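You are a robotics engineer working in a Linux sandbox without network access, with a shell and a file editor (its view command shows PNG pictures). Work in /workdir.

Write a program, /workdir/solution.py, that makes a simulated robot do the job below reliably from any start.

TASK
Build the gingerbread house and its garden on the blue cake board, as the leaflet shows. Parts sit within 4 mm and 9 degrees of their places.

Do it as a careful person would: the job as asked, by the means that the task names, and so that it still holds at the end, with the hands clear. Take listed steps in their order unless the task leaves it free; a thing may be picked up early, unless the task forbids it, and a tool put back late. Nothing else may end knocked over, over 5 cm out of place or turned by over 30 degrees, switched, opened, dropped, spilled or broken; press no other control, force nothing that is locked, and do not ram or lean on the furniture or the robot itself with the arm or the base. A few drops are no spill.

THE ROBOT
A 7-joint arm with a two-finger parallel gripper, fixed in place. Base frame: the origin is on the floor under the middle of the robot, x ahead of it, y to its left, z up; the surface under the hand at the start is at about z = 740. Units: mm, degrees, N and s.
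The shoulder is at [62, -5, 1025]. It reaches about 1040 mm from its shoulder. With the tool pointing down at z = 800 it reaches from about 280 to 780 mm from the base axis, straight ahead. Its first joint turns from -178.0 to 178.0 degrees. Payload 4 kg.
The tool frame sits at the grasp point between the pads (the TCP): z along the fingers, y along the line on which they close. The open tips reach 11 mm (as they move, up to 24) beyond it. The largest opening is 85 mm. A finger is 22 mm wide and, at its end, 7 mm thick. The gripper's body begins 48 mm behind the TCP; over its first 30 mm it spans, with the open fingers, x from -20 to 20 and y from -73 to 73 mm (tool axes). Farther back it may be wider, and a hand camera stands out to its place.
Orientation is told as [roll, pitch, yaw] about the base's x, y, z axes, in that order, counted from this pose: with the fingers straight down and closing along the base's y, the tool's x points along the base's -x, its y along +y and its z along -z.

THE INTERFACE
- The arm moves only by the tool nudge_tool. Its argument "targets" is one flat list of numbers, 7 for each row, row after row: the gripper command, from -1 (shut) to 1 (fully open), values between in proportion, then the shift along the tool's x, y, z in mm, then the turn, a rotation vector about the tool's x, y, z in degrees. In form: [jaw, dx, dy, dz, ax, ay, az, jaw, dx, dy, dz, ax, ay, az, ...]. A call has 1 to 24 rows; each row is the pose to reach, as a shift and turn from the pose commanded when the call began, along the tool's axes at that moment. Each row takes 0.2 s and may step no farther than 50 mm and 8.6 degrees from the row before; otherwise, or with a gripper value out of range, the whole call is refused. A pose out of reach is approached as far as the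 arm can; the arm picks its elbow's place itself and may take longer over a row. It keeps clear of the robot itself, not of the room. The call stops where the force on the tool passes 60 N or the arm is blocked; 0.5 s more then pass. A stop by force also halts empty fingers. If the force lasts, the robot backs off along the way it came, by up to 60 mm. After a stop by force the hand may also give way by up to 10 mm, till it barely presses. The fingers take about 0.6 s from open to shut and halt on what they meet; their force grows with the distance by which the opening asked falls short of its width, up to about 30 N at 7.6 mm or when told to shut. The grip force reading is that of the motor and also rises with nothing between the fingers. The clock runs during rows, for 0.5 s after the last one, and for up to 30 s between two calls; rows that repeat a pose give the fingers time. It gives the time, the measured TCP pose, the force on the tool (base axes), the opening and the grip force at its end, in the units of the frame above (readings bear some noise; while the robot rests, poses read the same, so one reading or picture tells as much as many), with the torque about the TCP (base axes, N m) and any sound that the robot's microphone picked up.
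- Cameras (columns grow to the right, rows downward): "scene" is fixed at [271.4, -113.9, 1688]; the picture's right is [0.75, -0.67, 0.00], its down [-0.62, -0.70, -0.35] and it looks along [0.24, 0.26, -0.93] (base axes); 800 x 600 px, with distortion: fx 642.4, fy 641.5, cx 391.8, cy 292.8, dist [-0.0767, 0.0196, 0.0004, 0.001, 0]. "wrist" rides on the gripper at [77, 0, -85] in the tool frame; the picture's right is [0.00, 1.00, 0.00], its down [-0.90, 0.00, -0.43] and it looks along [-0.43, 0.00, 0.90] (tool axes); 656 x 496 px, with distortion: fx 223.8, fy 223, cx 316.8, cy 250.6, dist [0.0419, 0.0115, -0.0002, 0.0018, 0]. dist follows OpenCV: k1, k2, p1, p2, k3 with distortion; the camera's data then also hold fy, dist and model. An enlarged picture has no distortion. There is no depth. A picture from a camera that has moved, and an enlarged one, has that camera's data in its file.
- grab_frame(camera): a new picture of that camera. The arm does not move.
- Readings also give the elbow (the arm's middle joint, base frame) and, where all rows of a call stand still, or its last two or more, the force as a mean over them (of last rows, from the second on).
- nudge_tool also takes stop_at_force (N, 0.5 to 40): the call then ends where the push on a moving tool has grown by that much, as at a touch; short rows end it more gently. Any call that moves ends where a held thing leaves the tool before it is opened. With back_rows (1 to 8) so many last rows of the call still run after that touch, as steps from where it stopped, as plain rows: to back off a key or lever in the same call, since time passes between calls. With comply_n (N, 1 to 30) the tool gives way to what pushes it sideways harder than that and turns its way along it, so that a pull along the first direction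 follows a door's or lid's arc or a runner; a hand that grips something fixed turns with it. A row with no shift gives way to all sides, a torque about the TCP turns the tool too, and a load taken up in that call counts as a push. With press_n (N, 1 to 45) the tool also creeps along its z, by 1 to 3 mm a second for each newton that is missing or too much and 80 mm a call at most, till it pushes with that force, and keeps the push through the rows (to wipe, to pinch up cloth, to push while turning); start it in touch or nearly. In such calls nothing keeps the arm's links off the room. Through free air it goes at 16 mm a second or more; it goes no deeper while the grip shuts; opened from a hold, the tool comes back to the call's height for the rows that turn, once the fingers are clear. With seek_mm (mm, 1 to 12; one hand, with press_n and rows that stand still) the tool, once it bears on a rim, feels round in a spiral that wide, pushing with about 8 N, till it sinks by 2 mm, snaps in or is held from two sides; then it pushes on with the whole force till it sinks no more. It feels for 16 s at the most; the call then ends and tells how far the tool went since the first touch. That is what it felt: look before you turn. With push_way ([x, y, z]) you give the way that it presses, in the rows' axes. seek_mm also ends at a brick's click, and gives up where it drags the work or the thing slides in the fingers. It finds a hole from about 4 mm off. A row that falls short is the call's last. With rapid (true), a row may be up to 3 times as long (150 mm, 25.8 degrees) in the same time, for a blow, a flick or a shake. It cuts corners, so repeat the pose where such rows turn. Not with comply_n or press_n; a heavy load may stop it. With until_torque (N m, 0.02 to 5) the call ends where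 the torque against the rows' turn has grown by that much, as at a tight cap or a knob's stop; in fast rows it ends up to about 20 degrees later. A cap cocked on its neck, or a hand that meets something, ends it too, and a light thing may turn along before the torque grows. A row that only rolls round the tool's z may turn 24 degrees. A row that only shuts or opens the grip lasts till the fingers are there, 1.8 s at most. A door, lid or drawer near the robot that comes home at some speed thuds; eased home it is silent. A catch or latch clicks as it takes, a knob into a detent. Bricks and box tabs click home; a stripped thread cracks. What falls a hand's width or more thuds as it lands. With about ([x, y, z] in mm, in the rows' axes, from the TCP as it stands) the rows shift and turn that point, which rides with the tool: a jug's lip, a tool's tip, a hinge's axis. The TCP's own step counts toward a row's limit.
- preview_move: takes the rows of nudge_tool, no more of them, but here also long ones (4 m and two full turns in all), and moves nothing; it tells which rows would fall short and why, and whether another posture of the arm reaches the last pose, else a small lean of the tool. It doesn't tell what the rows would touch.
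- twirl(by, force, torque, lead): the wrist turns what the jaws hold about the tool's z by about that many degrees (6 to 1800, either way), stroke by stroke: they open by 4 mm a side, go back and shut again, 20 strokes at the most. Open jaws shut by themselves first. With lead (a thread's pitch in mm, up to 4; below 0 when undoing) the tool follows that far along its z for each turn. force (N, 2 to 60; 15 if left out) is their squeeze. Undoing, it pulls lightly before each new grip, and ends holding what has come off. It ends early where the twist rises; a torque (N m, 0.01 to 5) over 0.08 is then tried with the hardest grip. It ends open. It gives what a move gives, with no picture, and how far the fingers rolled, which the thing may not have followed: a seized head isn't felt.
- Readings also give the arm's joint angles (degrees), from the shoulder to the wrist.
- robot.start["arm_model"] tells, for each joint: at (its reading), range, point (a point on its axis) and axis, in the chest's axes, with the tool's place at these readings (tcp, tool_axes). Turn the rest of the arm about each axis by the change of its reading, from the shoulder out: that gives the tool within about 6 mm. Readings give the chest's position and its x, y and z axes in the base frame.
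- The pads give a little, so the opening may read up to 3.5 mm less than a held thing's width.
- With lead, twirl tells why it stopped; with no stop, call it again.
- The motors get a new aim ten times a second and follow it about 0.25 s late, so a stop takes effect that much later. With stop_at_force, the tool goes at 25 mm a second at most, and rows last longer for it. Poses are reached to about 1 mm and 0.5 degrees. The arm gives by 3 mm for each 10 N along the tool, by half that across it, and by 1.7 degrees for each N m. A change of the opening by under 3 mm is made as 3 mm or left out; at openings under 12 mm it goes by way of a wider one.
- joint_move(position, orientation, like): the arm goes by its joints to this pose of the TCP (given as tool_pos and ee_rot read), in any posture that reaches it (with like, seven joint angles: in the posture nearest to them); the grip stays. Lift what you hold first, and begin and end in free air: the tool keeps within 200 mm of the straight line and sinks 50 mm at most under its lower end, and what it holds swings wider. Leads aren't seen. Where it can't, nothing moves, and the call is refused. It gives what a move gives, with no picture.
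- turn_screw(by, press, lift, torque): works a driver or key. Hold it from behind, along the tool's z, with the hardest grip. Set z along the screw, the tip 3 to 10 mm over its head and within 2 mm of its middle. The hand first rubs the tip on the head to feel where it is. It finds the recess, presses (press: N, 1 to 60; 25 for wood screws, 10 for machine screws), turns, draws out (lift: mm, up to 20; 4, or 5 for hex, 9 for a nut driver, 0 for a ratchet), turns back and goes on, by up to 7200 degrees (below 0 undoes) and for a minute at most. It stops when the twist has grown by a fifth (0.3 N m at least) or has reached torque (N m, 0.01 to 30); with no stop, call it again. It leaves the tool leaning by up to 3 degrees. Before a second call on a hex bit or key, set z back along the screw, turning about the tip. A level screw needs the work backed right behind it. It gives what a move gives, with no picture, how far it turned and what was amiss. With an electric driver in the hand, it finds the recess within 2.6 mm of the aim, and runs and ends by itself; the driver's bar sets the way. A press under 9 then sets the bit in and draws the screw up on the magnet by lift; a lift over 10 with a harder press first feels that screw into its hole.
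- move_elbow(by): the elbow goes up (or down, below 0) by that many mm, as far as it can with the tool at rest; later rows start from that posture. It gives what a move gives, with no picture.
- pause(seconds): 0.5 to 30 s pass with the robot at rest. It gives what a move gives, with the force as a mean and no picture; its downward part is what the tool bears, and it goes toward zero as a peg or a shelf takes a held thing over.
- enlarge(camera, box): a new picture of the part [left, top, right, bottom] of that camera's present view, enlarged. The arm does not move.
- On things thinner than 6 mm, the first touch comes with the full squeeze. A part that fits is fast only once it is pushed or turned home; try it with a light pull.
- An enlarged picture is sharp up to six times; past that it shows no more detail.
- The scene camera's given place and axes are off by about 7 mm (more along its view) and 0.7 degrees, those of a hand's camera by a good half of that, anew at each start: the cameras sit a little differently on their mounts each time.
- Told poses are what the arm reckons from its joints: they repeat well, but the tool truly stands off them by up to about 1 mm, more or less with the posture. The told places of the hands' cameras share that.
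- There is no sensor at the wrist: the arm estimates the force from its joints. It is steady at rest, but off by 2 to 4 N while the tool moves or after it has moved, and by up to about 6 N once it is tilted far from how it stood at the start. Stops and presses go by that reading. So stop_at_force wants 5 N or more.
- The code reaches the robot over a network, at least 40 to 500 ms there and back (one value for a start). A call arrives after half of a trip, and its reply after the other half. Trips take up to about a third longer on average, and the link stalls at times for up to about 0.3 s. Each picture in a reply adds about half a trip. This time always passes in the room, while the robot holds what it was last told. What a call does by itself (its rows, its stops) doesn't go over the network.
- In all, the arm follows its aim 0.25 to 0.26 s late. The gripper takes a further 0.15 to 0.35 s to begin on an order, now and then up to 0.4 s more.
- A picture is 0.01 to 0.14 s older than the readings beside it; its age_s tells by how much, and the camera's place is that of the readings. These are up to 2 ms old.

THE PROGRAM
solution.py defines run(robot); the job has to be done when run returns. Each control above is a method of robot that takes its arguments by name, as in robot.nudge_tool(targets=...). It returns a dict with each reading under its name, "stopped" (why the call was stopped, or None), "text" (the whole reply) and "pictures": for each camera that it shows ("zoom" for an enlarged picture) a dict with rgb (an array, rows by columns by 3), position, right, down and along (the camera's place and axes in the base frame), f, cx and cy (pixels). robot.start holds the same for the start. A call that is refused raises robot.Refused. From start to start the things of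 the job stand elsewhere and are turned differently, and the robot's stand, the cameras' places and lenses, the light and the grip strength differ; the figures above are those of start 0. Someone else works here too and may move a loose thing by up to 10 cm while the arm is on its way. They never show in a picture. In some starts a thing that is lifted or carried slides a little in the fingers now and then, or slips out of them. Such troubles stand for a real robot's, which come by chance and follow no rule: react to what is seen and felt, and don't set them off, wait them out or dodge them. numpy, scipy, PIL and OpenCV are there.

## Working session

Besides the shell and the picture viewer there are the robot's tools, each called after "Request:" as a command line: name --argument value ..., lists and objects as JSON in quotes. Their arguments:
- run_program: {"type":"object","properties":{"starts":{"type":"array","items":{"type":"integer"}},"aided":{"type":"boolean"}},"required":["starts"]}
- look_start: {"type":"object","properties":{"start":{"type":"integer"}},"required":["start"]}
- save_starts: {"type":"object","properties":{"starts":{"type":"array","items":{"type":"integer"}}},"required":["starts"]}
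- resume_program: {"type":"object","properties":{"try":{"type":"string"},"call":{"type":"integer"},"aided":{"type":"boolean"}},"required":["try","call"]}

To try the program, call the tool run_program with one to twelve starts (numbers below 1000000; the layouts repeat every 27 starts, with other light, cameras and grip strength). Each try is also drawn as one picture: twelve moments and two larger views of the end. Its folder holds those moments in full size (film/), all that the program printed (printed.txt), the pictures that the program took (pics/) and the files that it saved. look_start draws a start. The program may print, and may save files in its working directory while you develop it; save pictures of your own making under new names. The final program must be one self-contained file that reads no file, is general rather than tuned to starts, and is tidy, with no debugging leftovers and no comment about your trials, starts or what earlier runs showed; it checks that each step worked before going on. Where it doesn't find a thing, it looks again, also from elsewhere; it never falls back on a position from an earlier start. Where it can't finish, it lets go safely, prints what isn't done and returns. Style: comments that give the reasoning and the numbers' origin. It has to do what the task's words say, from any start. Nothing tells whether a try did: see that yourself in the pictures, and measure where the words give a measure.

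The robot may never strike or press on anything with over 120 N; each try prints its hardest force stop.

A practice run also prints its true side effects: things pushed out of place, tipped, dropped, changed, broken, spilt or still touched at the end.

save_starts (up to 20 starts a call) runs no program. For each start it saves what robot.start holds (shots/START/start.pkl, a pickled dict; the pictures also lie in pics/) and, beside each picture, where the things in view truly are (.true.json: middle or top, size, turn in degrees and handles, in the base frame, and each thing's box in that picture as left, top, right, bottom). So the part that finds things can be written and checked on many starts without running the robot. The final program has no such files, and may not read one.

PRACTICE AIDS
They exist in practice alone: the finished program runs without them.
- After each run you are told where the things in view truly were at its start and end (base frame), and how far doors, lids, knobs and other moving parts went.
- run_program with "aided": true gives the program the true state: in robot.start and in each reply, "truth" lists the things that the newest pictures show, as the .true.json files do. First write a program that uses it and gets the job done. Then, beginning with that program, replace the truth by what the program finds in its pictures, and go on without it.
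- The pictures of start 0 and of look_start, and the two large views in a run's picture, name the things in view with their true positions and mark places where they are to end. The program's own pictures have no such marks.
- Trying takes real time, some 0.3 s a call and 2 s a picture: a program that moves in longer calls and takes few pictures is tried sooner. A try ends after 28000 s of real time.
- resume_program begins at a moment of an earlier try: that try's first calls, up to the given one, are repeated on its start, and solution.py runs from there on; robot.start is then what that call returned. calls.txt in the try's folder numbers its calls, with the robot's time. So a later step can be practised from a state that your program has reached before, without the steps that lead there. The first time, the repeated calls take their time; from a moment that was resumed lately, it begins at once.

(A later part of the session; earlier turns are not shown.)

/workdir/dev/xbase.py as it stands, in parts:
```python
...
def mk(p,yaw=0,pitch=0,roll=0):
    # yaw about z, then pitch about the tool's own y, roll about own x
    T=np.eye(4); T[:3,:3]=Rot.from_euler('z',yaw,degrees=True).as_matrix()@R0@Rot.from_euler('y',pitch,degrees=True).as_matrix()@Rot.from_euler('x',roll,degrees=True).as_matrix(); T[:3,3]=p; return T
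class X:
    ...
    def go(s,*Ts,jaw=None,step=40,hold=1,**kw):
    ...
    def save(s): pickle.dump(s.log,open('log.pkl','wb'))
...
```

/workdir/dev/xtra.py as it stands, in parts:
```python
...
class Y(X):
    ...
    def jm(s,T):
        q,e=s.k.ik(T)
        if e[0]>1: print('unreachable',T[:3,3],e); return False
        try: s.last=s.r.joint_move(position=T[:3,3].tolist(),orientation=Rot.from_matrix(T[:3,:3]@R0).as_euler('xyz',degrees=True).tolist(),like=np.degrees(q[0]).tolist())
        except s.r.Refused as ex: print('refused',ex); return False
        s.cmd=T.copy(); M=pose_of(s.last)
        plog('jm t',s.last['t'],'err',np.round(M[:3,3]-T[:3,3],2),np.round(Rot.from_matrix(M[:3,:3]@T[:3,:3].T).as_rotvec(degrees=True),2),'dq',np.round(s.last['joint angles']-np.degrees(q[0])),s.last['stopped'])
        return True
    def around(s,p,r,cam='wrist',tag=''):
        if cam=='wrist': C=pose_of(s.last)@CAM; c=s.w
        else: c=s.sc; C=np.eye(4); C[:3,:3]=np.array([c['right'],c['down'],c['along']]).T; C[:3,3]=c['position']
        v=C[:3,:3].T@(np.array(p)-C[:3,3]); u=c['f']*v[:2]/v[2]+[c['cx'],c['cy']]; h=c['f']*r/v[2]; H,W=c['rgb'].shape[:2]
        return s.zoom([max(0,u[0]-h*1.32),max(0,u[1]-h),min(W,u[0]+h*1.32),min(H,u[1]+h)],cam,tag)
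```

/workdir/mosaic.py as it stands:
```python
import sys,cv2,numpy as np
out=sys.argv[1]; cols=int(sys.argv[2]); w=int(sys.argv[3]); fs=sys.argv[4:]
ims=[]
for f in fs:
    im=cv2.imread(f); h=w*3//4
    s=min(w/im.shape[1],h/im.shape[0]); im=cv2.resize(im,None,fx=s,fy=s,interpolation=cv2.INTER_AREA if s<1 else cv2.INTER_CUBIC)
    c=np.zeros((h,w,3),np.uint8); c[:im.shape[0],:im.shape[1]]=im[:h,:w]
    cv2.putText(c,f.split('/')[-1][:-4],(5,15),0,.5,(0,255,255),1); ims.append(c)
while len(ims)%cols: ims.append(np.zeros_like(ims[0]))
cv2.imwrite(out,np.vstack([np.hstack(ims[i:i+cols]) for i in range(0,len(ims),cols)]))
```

Request:
run_program --starts '[16]' --aided true

```text
start 16: the program ran to its end; ended at 258 s after 103 calls; force stops 0; side effects: gable door broken; gable back broken; tree top broken; figure broken; wall broken; picture: runs/008_start16/film.png
truly, at the start (base frame, mm): blue cake board middle [537.0, 121.0, 754.0], turned -88.0 degrees; gingerbread window gable middle [603.0, 338.0, 803.0], turned -90.0 degrees; gingerbread door gable middle [648.0, 338.0, 803.0], turned -90.0 degrees; gingerbread side piece middle [378.0, 338.0, 781.0], turned -90.0 degrees; gingerbread side piece middle [423.0, 338.0, 781.0], turned -90.0 degrees; gingerbread roof piece middle [496.0, -112.0, 762.0], turned 1.0 degrees; gingerbread roof piece middle [588.0, -111.0, 762.0], turned 1.0 degrees; gingerbread chimney middle [666.0, -109.0, 768.0], turned -89.0 degrees; forked tree half middle [513.0, 338.0, 783.0], turned -90.0 degrees; pointed tree half middle [558.0, 338.0, 793.0], turned -90.0 degrees; gingerbread figure middle [468.0, 338.0, 783.0], turned -90.0 degrees; red lollipop middle [666.0, -157.0, 784.0], turned -89.0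 degrees; yellow lollipop middle [667.0, -64.0, 784.0], turned -89.0 degrees; gingerbread fence middle [391.0, -114.0, 766.0], turned -89.0 degrees; gingerbread fence middle [433.0, -113.0, 766.0], turned -89.0 degrees; peg block middle [380.0, -280.0, 760.0], turned -90.0 degrees
truly, at the end (base frame, mm): blue cake board middle [537.0, 121.0, 754.0], turned -88.0 degrees; gingerbread window gable middle [604.0, 338.0, 803.0], turned -90.0 degrees; gingerbread door gable middle [648.0, 338.0, 803.0], turned -90.0 degrees; gingerbread side piece middle [378.0, 338.0, 781.0], turned -90.0 degrees; gingerbread side piece middle [-11853.0, -7995.0, -59969.0], turned -90.0 degrees; gingerbread roof piece middle [496.0, -112.0, 762.0], turned 1.0 degrees; gingerbread roof piece middle [588.0, -111.0, 762.0], turned 1.0 degrees; gingerbread chimney middle [666.0, -109.0, 768.0], turned -89.0 degrees; forked tree half middle [514.0, 338.0, 783.0], turned -90.0 degrees; pointed tree half middle [-5853.0, -7998.0, -59957.0], turned -90.0 degrees; gingerbread figure middle [-6853.0, -7997.0, -59967.0], turned -90.0 degrees; red lollipop middle [666.0, -157.0, 784.0], turned -89.0 degrees; yellow lollipop middle [667.0, -64.0, 784.0], turned -89.0 degrees; gingerbread fence middle [391.0, -114.0, 766.0], turned -90.0 degrees; gingerbread fence middle [433.0, -113.0, 766.0], turned -90.0 degrees; flat holder middle [531.0, -112.0, 752.0], turned -89.0 degrees
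side 6.0 open 6.8 0.9 [-0.9, -1.7, -0.8] []
   lifted 6.8 0.7
side 5.0 open 5.9 0.0 [-0.2, 1.5, -0.7] ['heard: crash']
   lifted 5.9 0.1
figure 5.5 open 10.8 17.6 [0.8, 0.5, -1.6] ['heard: crash']
   lifted 10.8 16.7
forked 4.5 open 6.8 24.7 [-0.9, 0.8, -0.2] []
   lifted 6.8 24.6
pointed 4 open 5.9 23.5 [-0.3, 0.7, -1.3] ['heard: crash']
   lifted 5.9 23.4
window 3 open 6.8 25.2 [-1.6, 0.3, -0.8] ['heard: crash']
   lifted 6.8 25.7
door 2 open 6.8 25.1 [-0.7, 0.4, 0.1] []
   lifted 6.8 25.3
fence 5 open 7.3 7.0 [-1.5, -0.4, 0.0] []
   lifted 7.3 6.9
fence 6.5 open 7.3 0.0 [-0.1, 0.0, -1.0] []
   lifted 7.3 0.0
```

```bash
cd /workdir; cat > dump.py <<'EOF'
import pickle,cv2,sys,os
d=sys.argv[1]
L=pickle.load(open(d+'/log.pkl','rb')); os.makedirs(d+'/v',exist_ok=True)
for i,e in enumerate(L): cv2.imwrite(d+'/v/%02d_%s.png'%(i,e['tag'].replace(' ','_')),e['pic']['rgb'][...,::-1])
EOF
d=$(ls -d runs/* | tail -1); echo $d; python3 dump.py $d; python3 mosaic.py pics/a.png 4 400 $d/v/*
```

```text
runs/008_start16
```

View /workdir/pics/a.png

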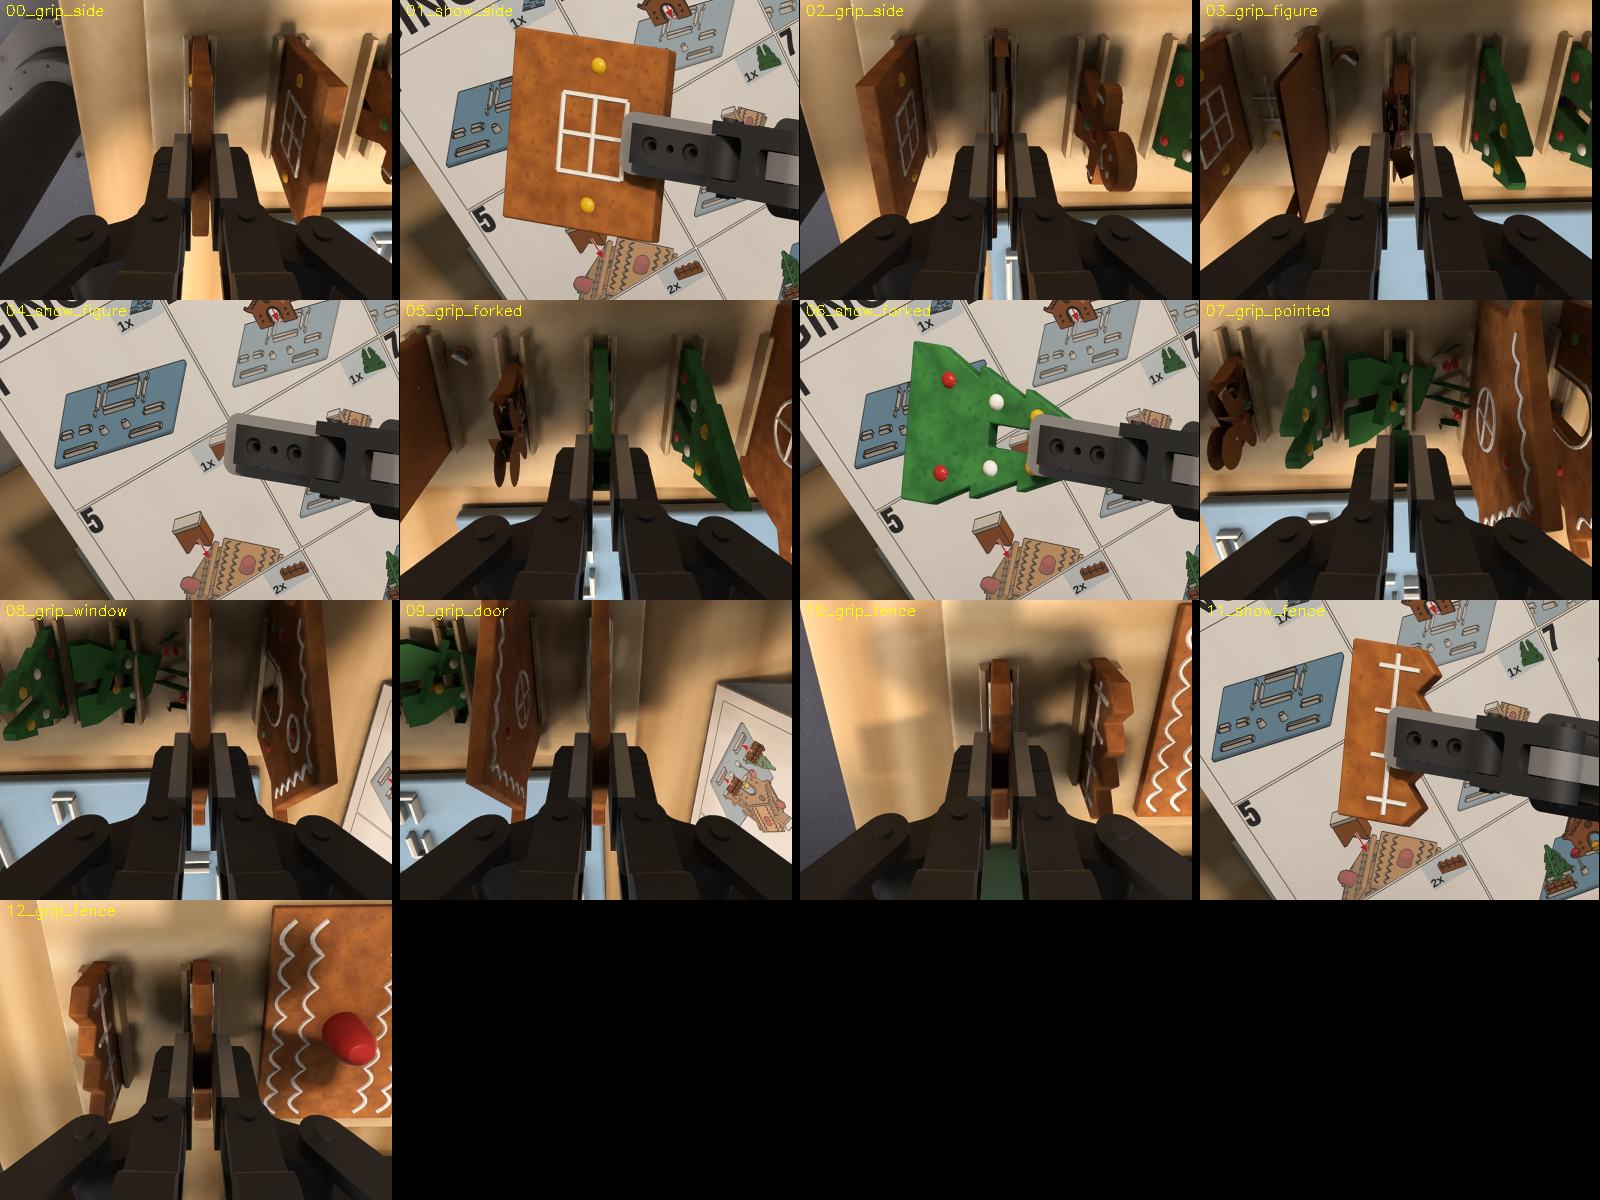

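```bash
cd /workdir; cat dev/xbase.py dev/kin.py dev/xtra.py > solution.py; cat >> solution.py <<'EOF'
def run(robot):
    x=Y(robot); tr=robot.start['truth']
    g=lambda n:[t for t in tr if n in t['name']]
    J=lambda w:2*w/85-1
    x.go(x.cmd,jaw=J(16))
    x.jm(mk([450,100,1000],270))
    for n,i,dz in (('side',0,12),('side',1,-3),('figure',0,5),('forked',0,5),('pointed',0,5),('window',0,0),('door',0,-8),('fence',0,8)):
        t=g(n)[i]; c=np.array(t['centre']); top=t['foot_top_z'][1]
        yaw=270
        p=np.array([c[0],c[1],top+dz])
        x.go(mk(p+[0,0,75],yaw),mk(p+[0,0,30],yaw),jaw=J(16)); r=x.go(mk(p,yaw),step=10); F0=np.array(r['force'])
        out=[]
        for w in (6.6,6.3,6.1,5.9,5.7,5.5,5.2,4.8,4,2,0):
            r=x.go(mk(p,yaw),jaw=J(w),hold=3); h=r.get('heard')
            out.append(f"{w}:{r['opening']}/{r['grasp_force']}/{r['force'][0]-F0[0]:.1f},{r['force'][2]-F0[2]:.1f}"+(' '+str(h) if h else ''))
            r=x.go(x.cmd,jaw=J(13),hold=0)
            if h or r.get('heard'): out.append('late '+str(r.get('heard'))); break
        print(n,dz,' '.join(out))
        x.go(mk(p+[0,0,75],yaw))
        if n=='door': x.go(mk([480,200,950],yaw))
EOF
```

```text
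(no output)
```

Request:
run_program --starts '[16]' --aided true

```text
start 16: the program ran to its end; ended at 276 s after 143 calls; force stops 0; side effects: gable door broken; gable back broken; tree low broken; tree top broken; figure broken; wall broken; picture: runs/009_start16/film.png
truly, at the start (base frame, mm): blue cake board middle [537.0, 121.0, 754.0], turned -88.0 degrees; gingerbread window gable middle [603.0, 338.0, 803.0], turned -90.0 degrees; gingerbread door gable middle [648.0, 338.0, 803.0], turned -90.0 degrees; gingerbread side piece middle [378.0, 338.0, 781.0], turned -90.0 degrees; gingerbread side piece middle [423.0, 338.0, 781.0], turned -90.0 degrees; gingerbread roof piece middle [496.0, -112.0, 762.0], turned 1.0 degrees; gingerbread roof piece middle [588.0, -111.0, 762.0], turned 1.0 degrees; gingerbread chimney middle [666.0, -109.0, 768.0], turned -89.0 degrees; forked tree half middle [513.0, 338.0, 783.0], turned -90.0 degrees; pointed tree half middle [558.0, 338.0, 793.0], turned -90.0 degrees; gingerbread figure middle [468.0, 338.0, 783.0], turned -90.0 degrees; red lollipop middle [666.0, -157.0, 784.0], turned -89.0 degrees; yellow lollipop middle [667.0, -64.0, 784.0], turned -89.0 degrees; gingerbread fence middle [391.0, -114.0, 766.0], turned -89.0 degrees; gingerbread fence middle [433.0, -113.0, 766.0], turned -89.0 degrees; peg block middle [380.0, -280.0, 760.0], turned -90.0 degrees
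truly, at the end (base frame, mm): blue cake board middle [537.0, 121.0, 754.0], turned -88.0 degrees; gingerbread window gable middle [603.0, 338.0, 803.0], turned -90.0 degrees; gingerbread door gable middle [648.0, 338.0, 803.0], turned -90.0 degrees; gingerbread side piece middle [-8853.0, -7996.0, -59969.0], turned -90.0 degrees; gingerbread side piece middle [-11853.0, -7995.0, -59969.0], turned -90.0 degrees; gingerbread roof piece middle [496.0, -112.0, 762.0], turned 1.0 degrees; gingerbread roof piece middle [588.0, -111.0, 762.0], turned 1.0 degrees; gingerbread chimney middle [666.0, -109.0, 768.0], turned -89.0 degrees; forked tree half middle [513.0, 338.0, 783.0], turned -90.0 degrees; pointed tree half middle [558.0, 338.0, 793.0], turned -90.0 degrees; gingerbread figure middle [-6853.0, -7997.0, -59967.0], turned -90.0 degrees; red lollipop middle [666.0, -157.0, 784.0], turned -89.0 degrees; yellow lollipop middle [667.0, -64.0, 784.0], turned -89.0 degrees; gingerbread fence middle [391.0, -114.0, 766.0], turned -90.0 degrees; gingerbread fence middle [433.0, -113.0, 766.0], turned -89.0 degrees; flat holder middle [531.0, -112.0, 752.0], turned -89.0 degrees
side 12 6.6:6.8/0.9/-0.1,0.0 6.3:6.8/2.6/-0.1,-0.2 6.1:6.8/3.1/0.0,-0.2 5.9:6.8/3.6/-0.1,-0.2 5.7:6.8/3.0/0.0,-0.1 5.5:4.1/0.0/-0.2,-0.1 crash late None
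side -3 6.6:6.8/2.3/0.0,0.1 6.3:6.8/3.6/0.2,-0.1 6.1:6.8/2.4/0.1,-0.1 5.9:6.8/2.8/0.1,-0.1 5.7:6.8/3.2/0.1,0.0 5.5:5.9/0.3/0.2,0.0 crash late None
figure 5 6.6:7.3/1.9/0.0,0.4 6.3:6.8/2.8/-0.1,0.2 6.1:6.8/2.9/-0.1,0.2 5.9:6.8/3.3/-0.2,0.0 5.7:6.8/3.0/-0.1,0.1 5.5:8.9/18.1/-0.3,0.2 crash late None
forked 5 6.6:7.3/2.7/0.1,0.0 6.3:6.8/3.2/0.2,0.0 6.1:6.8/2.7/0.2,0.0 5.9:6.8/3.2/0.1,0.0 5.7:6.8/24.0/0.1,-0.2 5.5:6.8/5.1/0.1,-0.2 5.2:6.8/23.9/-0.1,0.0 4.8:6.8/24.3/0.0,-0.1 4:6.8/23.6/0.1,0.0 2:6.8/24.4/0.1,-0.1 0:6.8/27.9/0.2,-0.1 crash late None
pointed 5 6.6:6.8/0.9/0.0,0.4 6.3:6.8/2.8/0.1,0.2 6.1:6.8/2.8/-0.1,0.0 5.9:6.8/3.0/0.0,-0.1 5.7:6.8/2.6/-0.1,0.0 5.5:6.8/23.2/-0.1,-0.2 crash late None
window 0 6.6:7.3/1.9/-0.2,0.2 6.3:6.8/3.2/-0.1,0.0 6.1:6.8/2.7/-0.2,0.1 5.9:6.8/3.0/0.0,-0.1 5.7:6.8/3.1/-0.1,0.0 5.5:6.8/23.7/-0.2,0.0 crash late None
door -8 6.6:6.8/1.6/0.1,0.1 6.3:6.8/2.9/0.2,0.2 6.1:6.8/3.3/0.1,0.1 5.9:6.8/2.9/0.3,0.1 5.7:6.8/3.2/0.1,0.0 5.5:6.8/23.2/0.1,0.1 5.2:6.8/22.5/0.2,0.1 4.8:6.8/6.2/0.1,0.1 4:6.8/24.8/0.2,0.0 2:6.8/25.0/0.2,0.1 0:6.8/27.4/0.0,0.0 crash late None
fence 8 6.6:7.3/2.6/0.7,0.3 6.3:6.8/3.1/0.8,0.8 6.1:6.8/2.8/0.6,0.8 5.9:6.8/2.9/0.6,0.8 5.7:6.8/3.7/0.6,0.8 5.5:6.8/23.8/0.5,0.6 crash late None
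```

```bash
cd /workdir; cat dev/xbase.py dev/kin.py dev/xtra.py > solution.py; cat >> solution.py <<'EOF'
def run(robot):
    x=Y(robot); tr=robot.start['truth']
    g=lambda n:[t for t in tr if n in t['name']]
    J=lambda w:2*w/85-1
    x.go(x.cmd,jaw=J(16))
    x.jm(mk([450,100,1000],270))
    out=[]
    for w0,w in ((16,6),(13,6),(20,6),(16,6),(13,6),(10,6),(30,21),(26,21),(40,21)):
        x.go(x.cmd,jaw=J(w0),hold=0); a=x.last['opening']; x.go(x.cmd,jaw=J(w),hold=0); b=x.last['opening']; c=robot.pause(seconds=1)['opening']; out.append(f'{w0}({a})>{w}:{b},{c}')
    print(out)
    for n,i,dz,w0,ws in (('side',0,8,13,(6.9,6.6,6.3,6.1,5.9,5.7,5.5)),('fence',0,8,13,(6.9,6.6,6.3,6.1,5.9,5.7,5.5)),('roof',0,8,24,(18,17.5,17,16.5,16,15.5,15,14.5,14,13,10,0)),('chimney',0,5,28,(22.5,22,21.6,21.3,21,20.6,20,18,0)),('red',0,-3,28,(22.5,22,21.6,21.3,21,20.6,20,19.5,19,18,0))):
        t=g(n)[i]; c=np.array(t['centre']); top=t['foot_top_z'][1]
        yaw=270+(t['yaw']%90+45)%90-45
        p=np.array([c[0],c[1],top+dz])
        x.go(mk([*x.cmd[:2,3],930],yaw),mk([*p[:2],930],yaw),mk(p+[0,0,40],yaw),jaw=J(w0)); r=x.go(mk(p,yaw),step=10); F0=np.array(r['force'])
        out=[]
        for w in ws:
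            r=x.go(mk(p,yaw),jaw=J(w),hold=1); h=r.get('heard')
            out.append(f"{w}:{r['opening']}/{r['grasp_force']}"+(' '+str(h) if h else ''))
            if w==ws[3]: x.around(p-[0,0,20],40,tag='grip '+n)
            r=x.go(x.cmd,jaw=J(w0),hold=0)
            if h or r.get('heard'): break
        print(n,dz,' '.join(out))
    x.save()
EOF
```

```text
(no output)
```

Request:
run_program --starts '[23,11]' --aided true

```text
start 23: the program ran to its end; ended at 158 s after 116 calls; force stops 0; side effects: chimney broken; wall broken; fence broken; roof broken; picture: runs/010_start23/film.png
truly, at the start (base frame, mm): blue cake board middle [489.0, 215.0, 754.0], turned -92.0 degrees; gingerbread window gable middle [556.0, 440.0, 803.0], turned -90.0 degrees; gingerbread door gable middle [601.0, 440.0, 803.0], turned -90.0 degrees; gingerbread side piece middle [331.0, 439.0, 781.0], turned -90.0 degrees; gingerbread side piece middle [376.0, 439.0, 781.0], turned -90.0 degrees; gingerbread roof piece middle [408.0, -6.0, 762.0], turned -1.0 degrees; gingerbread roof piece middle [500.0, -7.0, 762.0], turned -1.0 degrees; gingerbread chimney middle [578.0, -8.0, 768.0], turned -91.0 degrees; forked tree half middle [466.0, 440.0, 783.0], turned -90.0 degrees; pointed tree half middle [511.0, 440.0, 793.0], turned -90.0 degrees; gingerbread figure middle [421.0, 439.0, 783.0], turned -90.0 degrees; red lollipop middle [577.0, -56.0, 784.0], turned -91.0 degrees; yellow lollipop middle [580.0, 37.0, 784.0], turned -91.0 degrees; gingerbread fence middle [303.0, -5.0, 766.0], turned -91.0 degrees; gingerbread fence middle [345.0, -5.0, 766.0], turned -91.0 degrees; slotted holder middle [466.0, 440.0, 749.0], turned -90.0 degrees
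truly, at the end (base frame, mm): blue cake board middle [489.0, 215.0, 754.0], turned -92.0 degrees; gingerbread window gable middle [556.0, 440.0, 803.0], turned -90.0 degrees; gingerbread door gable middle [601.0, 440.0, 803.0], turned -90.0 degrees; gingerbread side piece middle [-8903.0, -7896.0, -59969.0], turned -90.0 degrees; gingerbread side piece middle [376.0, 439.0, 781.0], turned -90.0 degrees; gingerbread roof piece middle [-10903.0, -7896.0, -59988.0], turned -1.0 degrees; gingerbread roof piece middle [500.0, -7.0, 762.0], turned -1.0 degrees; gingerbread chimney middle [577.0, -8.0, 768.0], turned -91.0 degrees; forked tree half middle [466.0, 440.0, 783.0], turned -90.0 degrees; pointed tree half middle [511.0, 440.0, 793.0], turned -90.0 degrees; gingerbread figure middle [421.0, 439.0, 783.0], turned -90.0 degrees; red lollipop middle [577.0, -57.0, 784.0], turned -90.0 degrees; yellow lollipop middle [581.0, 37.0, 784.0], turned -91.0 degrees; gingerbread fence middle [-9903.0, -7896.0, -59984.0], turned -91.0 degrees; gingerbread fence middle [345.0, -5.0, 766.0], turned -91.0 degrees; flat holder middle [443.0, -7.0, 752.0], turned -91.0 degrees
['16(15.7)>6:5.2,5.2', '13(13.3)>6:6.7,6.7', '20(19.7)>6:5.5,5.5', '16(15.7)>6:5.5,5.5', '13(13.6)>6:6.7,6.7', '10(9.9)>6:6.1,6.1', '30(29.9)>21:21.2,21.2', '26(26.1)>21:21.2,21.2', '40(40.0)>21:21.2,21.2']
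side 8 6.9:6.7/2.8 6.6:6.7/4.5 6.3:6.7/4.8 6.1:6.7/4.9 5.9:6.7/5.1 5.7:6.7/4.9 5.5:4.3/0.1 crash
fence 8 6.9:6.7/3.4 6.6:7.5/0.1 6.3:7.2/0.1 6.1:6.7/0.9 5.9:6.7/3.2 5.7:5.5/0.1 crash
roof 8 18:18.0/1.0 17.5:18.0/0.7 17:18.0/2.2 16.5:16.5/0.0 crash
chimney 5 22.5:22.3/0.0 22:22.3/0.0 21.6:22.0/2.2 21.3:22.0/3.6 21:22.0/3.2 20.6:22.0/8.5 20:22.0/7.6 18:22.0/23.4 crash
red -3 22.5:22.3/0.1 22:22.3/0.0 21.6:22.0/1.2 21.3:22.0/0.6 21:22.0/2.7 20.6:22.0/3.7 20:22.0/7.9 19.5:22.0/10.3 19:22.0/11.0 18:22.0/19.1 0:22.0/39.5

start 11: the program ran to its end; ended at 191 s after 134 calls; force stops 0; side effects: chimney broken; wall broken; picture: runs/010_start11/film.png
truly, at the start (base frame, mm): blue cake board middle [529.0, 258.0, 754.0], turned -86.0 degrees; gingerbread window gable middle [531.0, 483.0, 803.0], turned -93.0 degrees; gingerbread door gable middle [576.0, 481.0, 803.0], turned -93.0 degrees; gingerbread side piece middle [306.0, 494.0, 781.0], turned -93.0 degrees; gingerbread side piece middle [351.0, 492.0, 781.0], turned -93.0 degrees; gingerbread roof piece middle [416.0, 38.0, 762.0], turned 0.0 degrees; gingerbread roof piece middle [508.0, 37.0, 762.0], turned 0.0 degrees; gingerbread chimney middle [586.0, 37.0, 768.0], turned -90.0 degrees; forked tree half middle [441.0, 487.0, 783.0], turned -93.0 degrees; pointed tree half middle [486.0, 485.0, 793.0], turned -93.0 degrees; gingerbread figure middle [396.0, 490.0, 783.0], turned -93.0 degrees; red lollipop middle [585.0, -11.0, 784.0], turned -90.0 degrees; yellow lollipop middle [587.0, 82.0, 784.0], turned -90.0 degrees; gingerbread fence middle [311.0, 38.0, 766.0], turned -90.0 degrees; gingerbread fence middle [353.0, 38.0, 766.0], turned -90.0 degrees; slotted holder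 middle [441.0, 487.0, 749.0], turned -93.0 degrees
truly, at the end (base frame, mm): blue cake board middle [529.0, 258.0, 754.0], turned -86.0 degrees; gingerbread window gable middle [531.0, 483.0, 803.0], turned -93.0 degrees; gingerbread door gable middle [576.0, 481.0, 803.0], turned -93.0 degrees; gingerbread side piece middle [-8903.0, -7846.0, -59969.0], turned -93.0 degrees; gingerbread side piece middle [351.0, 492.0, 781.0], turned -93.0 degrees; gingerbread roof piece middle [416.0, 37.0, 762.0], turned 0.0 degrees; gingerbread roof piece middle [508.0, 37.0, 762.0], turned 0.0 degrees; gingerbread chimney middle [-7903.0, -7847.0, -59982.0], turned -90.0 degrees; forked tree half middle [441.0, 487.0, 783.0], turned -93.0 degrees; pointed tree half middle [486.0, 485.0, 793.0], turned -93.0 degrees; gingerbread figure middle [396.0, 490.0, 783.0], turned -93.0 degrees; red lollipop middle [585.0, -12.0, 784.0], turned -90.0 degrees; yellow lollipop middle [587.0, 82.0, 784.0], turned -90.0 degrees; gingerbread fence middle [311.0, 38.0, 766.0], turned -90.0 degrees; gingerbread fence middle [353.0, 38.0, 766.0], turned -90.0 degrees; flat holder middle [451.0, 37.0, 752.0], turned -90.0 degrees
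['16(15.6)>6:5.6,5.6', '13(12.7)>6:5.2,5.2', '20(20.4)>6:6.8,6.8', '16(15.6)>6:5.2,5.2', '13(13.3)>6:6.8,6.8', '10(9.6)>6:4.8,4.8', '30(30.0)>21:20.8,20.8', '26(26.0)>21:20.8,20.8', '40(40.0)>21:20.8,20.8']
side 8 6.9:7.2/2.0 6.6:6.8/2.6 6.3:6.8/2.4 6.1:6.8/3.0 5.9:6.8/2.6 5.7:4.8/0.0 crash
fence 8 6.9:7.5/0.1 6.6:7.2/0.1 6.3:6.8/1.4 6.1:6.8/2.6 5.9:6.8/2.8 5.7:6.8/20.6 5.5:6.8/19.9
roof 8 18:17.9/0.0 17.5:17.9/0.9 17:17.9/2.3 16.5:17.9/2.8 16:17.9/6.1 15.5:17.9/6.5 15:17.9/8.2 14.5:17.9/10.8 14:17.9/10.8 13:17.9/16.2 10:17.9/17.0 0:17.9/23.7
chimney 5 22.5:22.4/0.1 22:22.0/0.7 21.6:22.0/0.1 21.3:22.0/2.3 21:22.0/2.4 20.6:22.0/4.8 20:22.0/7.9 18:22.0/13.2 0:3.2/18.8 crash
red -3 22.5:22.8/0.1 22:22.0/0.3 21.6:22.0/0.0 21.3:22.0/1.1 21:22.0/2.1 20.6:22.0/22.7 20:22.0/5.8 19.5:22.0/7.3 19:22.0/8.6 18:22.0/11.1 0:22.0/24.0
```

```bash
cd /workdir; cat dev/xbase.py dev/kin.py dev/xtra.py > solution.py; cat >> solution.py <<'EOF'
def run(robot):
    x=Y(robot); tr=robot.start['truth']
    g=lambda n:[t for t in tr if n in t['name']]
    J=lambda w:2*w/85-1
    x.go(x.cmd,jaw=J(16))
    x.jm(mk([400,300,1000],270))
    def cyc(w0,w,k=1):
        robot.nudge_tool(targets=[J(w0),0,0,0,0,0,0]); t=robot.pause(seconds=.5)['t']
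        r=robot.nudge_tool(targets=[J(w),0,0,0,0,0,0]*k); h=r.get('heard')
        return f"{r['opening']}/{r['grasp_force']}/{r['t']-t:.1f}"+(' '+str(h) if h else '')
    print('free',[ (w,[cyc(14,w) for i in range(3)]) for w in (10,8,7,6.2)])
    for n,i,dz,off,dyaw in (('side',0,8,0,0),('side',1,8,1.5,0),('figure',0,8,0,0),('forked',0,8,0,3)):
        t=g(n)[i]; c=np.array(t['centre']); top=t['foot_top_z'][1]
        yaw=270+(t['yaw']-g('fence')[0]['yaw']+45)%90-45+g('fence')[0]['yaw']+90
        p=np.array([c[0],c[1],top+dz]); p+=off*mk(p,yaw)[:3,1]; yaw+=dyaw
        x.go(mk([*x.cmd[:2,3],930],yaw),mk([*p[:2],930],yaw),mk(p+[0,0,40],yaw),jaw=J(16)); r=x.go(mk(p,yaw),step=10)
        print(n,off,dyaw)
        for w0,w in ((14,6.4),(14,6.1),(20,6.1),(11,6.1)):
            print('  ',w0,w,' '.join(cyc(w0,w) for i in range(4)))
        x.go(x.cmd,jaw=J(16))
EOF
```

```text
(no output)
```

Request:
run_program --starts '[23,7,19]' --aided true

```text
start 23: the program ran to its end; ended at 282 s after 242 calls; force stops 0; side effects: tree low broken; picture: runs/011_start23/film.png
truly, at the start (base frame, mm): blue cake board middle [489.0, 215.0, 754.0], turned -92.0 degrees; gingerbread window gable middle [556.0, 440.0, 803.0], turned -90.0 degrees; gingerbread door gable middle [601.0, 440.0, 803.0], turned -90.0 degrees; gingerbread side piece middle [331.0, 439.0, 781.0], turned -90.0 degrees; gingerbread side piece middle [376.0, 439.0, 781.0], turned -90.0 degrees; gingerbread roof piece middle [408.0, -6.0, 762.0], turned -1.0 degrees; gingerbread roof piece middle [500.0, -7.0, 762.0], turned -1.0 degrees; gingerbread chimney middle [578.0, -8.0, 768.0], turned -91.0 degrees; forked tree half middle [466.0, 440.0, 783.0], turned -90.0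 degrees; pointed tree half middle [511.0, 440.0, 793.0], turned -90.0 degrees; gingerbread figure middle [421.0, 439.0, 783.0], turned -90.0 degrees; red lollipop middle [577.0, -56.0, 784.0], turned -91.0 degrees; yellow lollipop middle [580.0, 37.0, 784.0], turned -91.0 degrees; gingerbread fence middle [303.0, -5.0, 766.0], turned -91.0 degrees; gingerbread fence middle [345.0, -5.0, 766.0], turned -91.0 degrees; slotted holder middle [466.0, 440.0, 749.0], turned -90.0 degrees
truly, at the end (base frame, mm): blue cake board middle [489.0, 215.0, 754.0], turned -92.0 degrees; gingerbread window gable middle [556.0, 440.0, 803.0], turned -90.0 degrees; gingerbread door gable middle [601.0, 441.0, 803.0], turned -90.0 degrees; gingerbread side piece middle [331.0, 439.0, 781.0], turned -90.0 degrees; gingerbread side piece middle [376.0, 439.0, 781.0], turned -90.0 degrees; gingerbread roof piece middle [408.0, -6.0, 762.0], turned -1.0 degrees; gingerbread roof piece middle [500.0, -7.0, 762.0], turned -1.0 degrees; gingerbread chimney middle [578.0, -8.0, 768.0], turned -91.0 degrees; forked tree half middle [-4903.0, -7898.0, -59967.0], turned -88.0 degrees; pointed tree half middle [511.0, 440.0, 793.0], turned -90.0 degrees; gingerbread figure middle [421.0, 439.0, 783.0], turned -90.0 degrees; red lollipop middle [577.0, -56.0, 784.0], turned -91.0 degrees; yellow lollipop middle [580.0, 37.0, 784.0], turned -91.0 degrees; gingerbread fence middle [303.0, -5.0, 766.0], turned -91.0 degrees; gingerbread fence middle [345.0, -5.0, 766.0], turned -91.0 degrees; slotted holder middle [466.0, 440.0, 749.0], turned -90.0 degrees
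free [(10, ['9.3/0.1/1.0', '10.4/0.1/1.2', '10.4/0.0/1.2']), (8, ['8.7/0.0/1.4', '7.5/0.2/1.1', '7.5/0.1/1.2']), (7, ['7.2/0.0/1.0', '6.1/0.1/1.2', '6.4/0.1/1.2']), (6.2, ['6.7/0.0/1.0', '6.1/0.0/1.2', '6.1/0.1/1.0'])]
side 0 0
   14 6.4 6.7/2.3/1.0 6.7/3.7/1.2 6.7/4.7/1.2 6.7/4.8/1.1
   14 6.1 6.7/4.9/1.2 6.7/4.9/1.2 6.7/4.9/1.2 6.7/4.4/1.2
   20 6.1 6.7/4.5/1.2 6.7/5.1/1.2 6.7/4.4/1.4 6.7/4.9/1.3
   11 6.1 6.7/4.7/1.0 6.7/5.1/1.2 6.7/4.9/0.9 6.7/4.9/1.2
side 1.5 0
   14 6.4 6.7/4.7/1.4 6.7/4.8/1.1 6.7/4.9/1.2 6.7/4.9/1.0
   14 6.1 6.7/5.0/1.2 6.7/5.0/1.2 6.7/5.2/1.0 6.7/5.2/1.2
   20 6.1 6.7/4.8/1.2 6.7/5.0/1.1 6.7/5.2/1.2 6.7/4.9/1.0
   11 6.1 6.7/4.5/1.1 6.7/4.7/1.2 6.7/4.6/1.2 6.7/4.8/1.2
figure 0 0
   14 6.4 7.2/0.1/1.2 6.7/0.2/1.1 6.7/2.5/1.2 6.7/4.0/1.0
   14 6.1 6.7/4.6/1.2 6.7/5.0/1.5 6.7/4.6/1.0 6.7/4.4/1.0
   20 6.1 6.7/4.8/1.1 6.7/4.6/1.1 6.7/4.4/1.2 6.7/4.8/1.0
   11 6.1 6.7/5.1/1.0 6.7/5.4/1.0 6.7/4.5/1.0 6.7/4.7/1.0
forked 0 3
   14 6.4 7.5/6.3/1.2 7.5/4.3/1.4 7.5/3.5/1.2 8.7/34.2/1.0 crash
   14 6.1 6.7/0.1/1.2 6.1/0.0/1.0 5.5/0.1/1.2 5.5/0.0/1.1
   20 6.1 5.2/0.0/1.2 6.7/0.0/1.2 5.5/0.1/1.2 5.2/0.0/1.2
   11 6.1 6.4/0.0/1.2 6.7/0.0/1.0 5.5/0.1/1.2 5.2/0.0/1.2

start 7: the program ran to its end; ended at 358 s after 242 calls; force stops 0; side effects: tree low broken; picture: runs/011_start7/film.png
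truly, at the start (base frame, mm): blue cake board middle [263.0, 485.0, 754.0], turned -143.0 degrees; gingerbread window gable middle [187.0, 736.0, 803.0], turned -45.0 degrees; gingerbread door gable middle [219.0, 768.0, 803.0], turned -45.0 degrees; gingerbread side piece middle [28.0, 577.0, 781.0], turned -45.0 degrees; gingerbread side piece middle [60.0, 609.0, 781.0], turned -45.0 degrees; gingerbread roof piece middle [421.0, 325.0, 762.0], turned 45.0 degrees; gingerbread roof piece middle [486.0, 390.0, 762.0], turned 45.0 degrees; gingerbread chimney middle [542.0, 446.0, 768.0], turned -45.0 degrees; forked tree half middle [124.0, 672.0, 783.0], turned -45.0 degrees; pointed tree half middle [155.0, 704.0, 793.0], turned -45.0 degrees; gingerbread figure middle [92.0, 641.0, 783.0], turned -45.0 degrees; red lollipop middle [574.0, 411.0, 784.0], turned -45.0 degrees; yellow lollipop middle [511.0, 479.0, 784.0], turned -45.0 degrees; gingerbread fence middle [347.0, 251.0, 766.0], turned -45.0 degrees; gingerbread fence middle [377.0, 281.0, 766.0], turned -45.0 degrees; folded t-shirt middle [612.0, 255.0, 771.0], turned -44.0 degrees
truly, at the end (base frame, mm): blue cake board middle [263.0, 485.0, 754.0], turned -143.0 degrees; gingerbread window gable middle [187.0, 736.0, 803.0], turned -45.0 degrees; gingerbread door gable middle [219.0, 768.0, 803.0], turned -45.0 degrees; gingerbread side piece middle [28.0, 577.0, 781.0], turned -45.0 degrees; gingerbread side piece middle [60.0, 610.0, 781.0], turned -45.0 degrees; gingerbread roof piece middle [421.0, 325.0, 762.0], turned 45.0 degrees; gingerbread roof piece middle [486.0, 390.0, 762.0], turned 45.0 degrees; gingerbread chimney middle [542.0, 446.0, 768.0], turned -45.0 degrees; forked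 tree half middle [2229.0, -9015.0, -59967.0], turned -44.0 degrees; pointed tree half middle [155.0, 704.0, 793.0], turned -45.0 degrees; gingerbread figure middle [92.0, 640.0, 783.0], turned -45.0 degrees; red lollipop middle [574.0, 411.0, 784.0], turned -45.0 degrees; yellow lollipop middle [511.0, 479.0, 784.0], turned -45.0 degrees; gingerbread fence middle [347.0, 251.0, 766.0], turned -45.0 degrees; gingerbread fence middle [377.0, 281.0, 766.0], turned -45.0 degrees; slotted holder middle [124.0, 673.0, 749.0], turned -45.0 degrees
free [(10, ['10.0/0.1/1.6', '10.0/0.0/1.5', '10.0/0.1/1.5']), (8, ['8.0/0.0/1.5', '8.0/0.1/1.2', '8.5/0.0/1.4']), (7, ['6.8/0.0/1.3', '8.0/0.0/1.6', '8.0/0.1/1.5']), (6.2, ['5.5/0.1/1.3', '5.5/0.0/1.5', '7.2/0.0/1.4'])]
side 0 0
   14 6.4 6.8/2.0/2.0 6.8/4.1/1.5 6.8/4.8/1.6 6.8/5.3/1.5
   14 6.1 6.8/5.2/1.3 6.8/5.6/1.5 6.8/5.4/1.2 6.8/6.0/1.6
   20 6.1 6.8/6.1/1.5 6.8/6.1/1.4 6.8/5.5/1.6 6.8/6.2/1.5
   11 6.1 6.8/5.8/1.5 6.8/5.3/1.3 6.8/5.6/1.5 6.8/6.0/1.5
side 1.5 0
   14 6.4 7.2/0.0/1.4 7.2/1.6/1.5 7.2/2.9/1.3 7.2/4.1/1.3
   14 6.1 7.2/5.4/1.5 7.2/5.9/1.2 7.2/5.7/1.4 6.8/5.1/1.5
   20 6.1 7.2/5.3/1.3 6.8/5.0/1.5 6.8/5.9/1.5 6.8/5.8/1.4
   11 6.1 6.8/5.1/1.3 6.8/5.6/1.5 6.8/5.5/1.4 6.8/5.4/1.4
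figure 0 0
   14 6.4 7.2/0.1/1.4 6.8/0.6/1.5 6.8/3.5/1.3 6.8/4.8/1.2
   14 6.1 6.8/5.6/1.3 6.8/5.2/1.4 6.8/5.7/1.5 6.8/5.6/1.6
   20 6.1 6.8/5.2/1.5 6.8/5.6/1.4 6.8/5.9/1.3 6.8/5.4/1.5
   11 6.1 6.8/5.0/1.4 6.8/5.1/1.2 6.8/5.3/1.3 6.8/4.8/1.5
forked 0 3
   14 6.4 7.5/7.0/1.5 7.5/5.4/1.2 7.5/3.4/1.6 7.5/3.3/1.6
   14 6.1 9.2/40.5/1.8 crash 6.0/0.1/1.5 6.0/0.0/1.5 6.0/0.0/1.4
   20 6.1 6.0/0.1/1.3 6.0/0.0/1.5 6.0/0.1/1.5 6.5/0.0/1.5
   11 6.1 6.8/0.1/1.6 5.2/0.0/1.3 6.8/0.0/1.6 5.5/0.0/1.3

start 19: the program ran to its end; ended at 296 s after 242 calls; force stops 0; side effects: tree low broken; picture: runs/011_start19/film.png
truly, at the start (base frame, mm): blue cake board middle [461.0, 259.0, 754.0], turned 97.0 degrees; gingerbread window gable middle [619.0, 498.0, 803.0], turned -90.0 degrees; gingerbread door gable middle [664.0, 498.0, 803.0], turned -90.0 degrees; gingerbread side piece middle [394.0, 498.0, 781.0], turned -90.0 degrees; gingerbread side piece middle [439.0, 498.0, 781.0], turned -90.0 degrees; gingerbread roof piece middle [478.0, 32.0, 762.0], turned 0.0 degrees; gingerbread roof piece middle [570.0, 32.0, 762.0], turned 0.0 degrees; gingerbread chimney middle [648.0, 32.0, 768.0], turned -90.0 degrees; forked tree half middle [529.0, 498.0, 783.0], turned -90.0 degrees; pointed tree half middle [574.0, 498.0, 793.0], turned -90.0 degrees; gingerbread figure middle [484.0, 498.0, 783.0], turned -90.0 degrees; red lollipop middle [647.0, -16.0, 784.0], turned -90.0 degrees; yellow lollipop middle [650.0, 77.0, 784.0], turned -90.0 degrees; gingerbread fence middle [373.0, 32.0, 766.0], turned -90.0 degrees; gingerbread fence middle [415.0, 32.0, 766.0], turned -90.0 degrees; peg block middle [380.0, -130.0, 760.0], turned -90.0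 degrees
truly, at the end (base frame, mm): blue cake board middle [461.0, 259.0, 754.0], turned 97.0 degrees; gingerbread window gable middle [619.0, 498.0, 803.0], turned -90.0 degrees; gingerbread door gable middle [664.0, 498.0, 803.0], turned -90.0 degrees; gingerbread side piece middle [394.0, 498.0, 781.0], turned -90.0 degrees; gingerbread side piece middle [440.0, 498.0, 781.0], turned -90.0 degrees; gingerbread roof piece middle [478.0, 32.0, 762.0], turned 0.0 degrees; gingerbread roof piece middle [570.0, 32.0, 762.0], turned 0.0 degrees; gingerbread chimney middle [648.0, 32.0, 768.0], turned -90.0 degrees; forked tree half middle [-4853.0, -7848.0, -59967.0], turned -89.0 degrees; pointed tree half middle [574.0, 498.0, 793.0], turned -90.0 degrees; gingerbread figure middle [484.0, 498.0, 783.0], turned -90.0 degrees; red lollipop middle [647.0, -16.0, 784.0], turned -90.0 degrees; yellow lollipop middle [650.0, 77.0, 784.0], turned -90.0 degrees; gingerbread fence middle [373.0, 32.0, 766.0], turned -90.0 degrees; gingerbread fence middle [415.0, 32.0, 766.0], turned -90.0 degrees; slotted holder middle [529.0, 498.0, 749.0], turned -90.0 degrees
free [(10, ['9.7/0.1/1.3', '9.7/0.1/1.3', '9.2/0.0/1.3']), (8, ['8.4/0.0/1.4', '8.8/0.0/1.0', '7.6/0.0/1.0']), (7, ['7.1/0.1/1.0', '6.7/0.0/1.2', '7.6/0.0/1.3']), (6.2, ['5.7/0.1/1.2', '6.7/0.0/1.2', '6.1/0.2/1.1'])]
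side 0 0
   14 6.4 6.7/3.2/1.2 6.7/4.1/1.0 6.7/3.9/1.2 6.7/4.7/1.2
   14 6.1 6.7/4.5/1.2 6.7/4.6/1.3 6.7/4.3/1.2 6.7/4.6/1.2
   20 6.1 6.7/4.2/1.2 6.7/4.4/1.2 6.7/4.6/1.0 6.7/4.4/1.2
   11 6.1 6.7/4.8/1.0 6.7/4.3/1.2 6.7/5.1/1.0 6.7/3.7/1.0
side 1.5 0
   14 6.4 6.7/4.3/1.3 6.7/4.7/1.0 6.7/4.6/1.2 6.7/4.4/1.0
   14 6.1 6.7/4.5/1.2 6.7/4.3/1.2 6.7/4.1/1.0 6.7/4.9/1.2
   20 6.1 6.7/4.4/1.2 6.7/3.9/1.2 6.7/4.2/1.2 6.7/4.6/1.3
   11 6.1 6.7/4.6/1.2 6.7/4.4/1.2 6.7/4.6/1.0 6.7/4.3/1.1
figure 0 0
   14 6.4 7.1/4.6/1.2 6.7/4.1/1.2 6.7/4.4/1.2 7.1/4.1/1.2
   14 6.1 6.7/3.8/1.2 6.7/4.3/1.3 6.7/4.2/1.0 6.7/5.0/1.0
   20 6.1 6.7/4.8/1.3 6.7/4.6/1.2 6.7/4.5/1.2 6.7/4.4/1.3
   11 6.1 6.7/4.5/1.3 6.7/4.0/1.0 6.7/4.9/1.2 6.7/4.8/1.2
forked 0 3
   14 6.4 7.6/6.1/1.0 7.6/3.6/1.2 7.6/2.8/1.3 7.6/2.7/1.3
   14 6.1 14.7/31.0/1.7 crash 6.7/0.1/1.2 5.2/0.0/1.0 6.7/0.2/1.2
   20 6.1 5.7/0.0/1.2 6.7/0.1/1.2 6.1/0.0/1.2 6.1/0.0/1.4
   11 6.1 6.1/0.1/1.2 6.1/0.0/1.2 5.7/0.1/1.3 5.7/0.1/1.2
```

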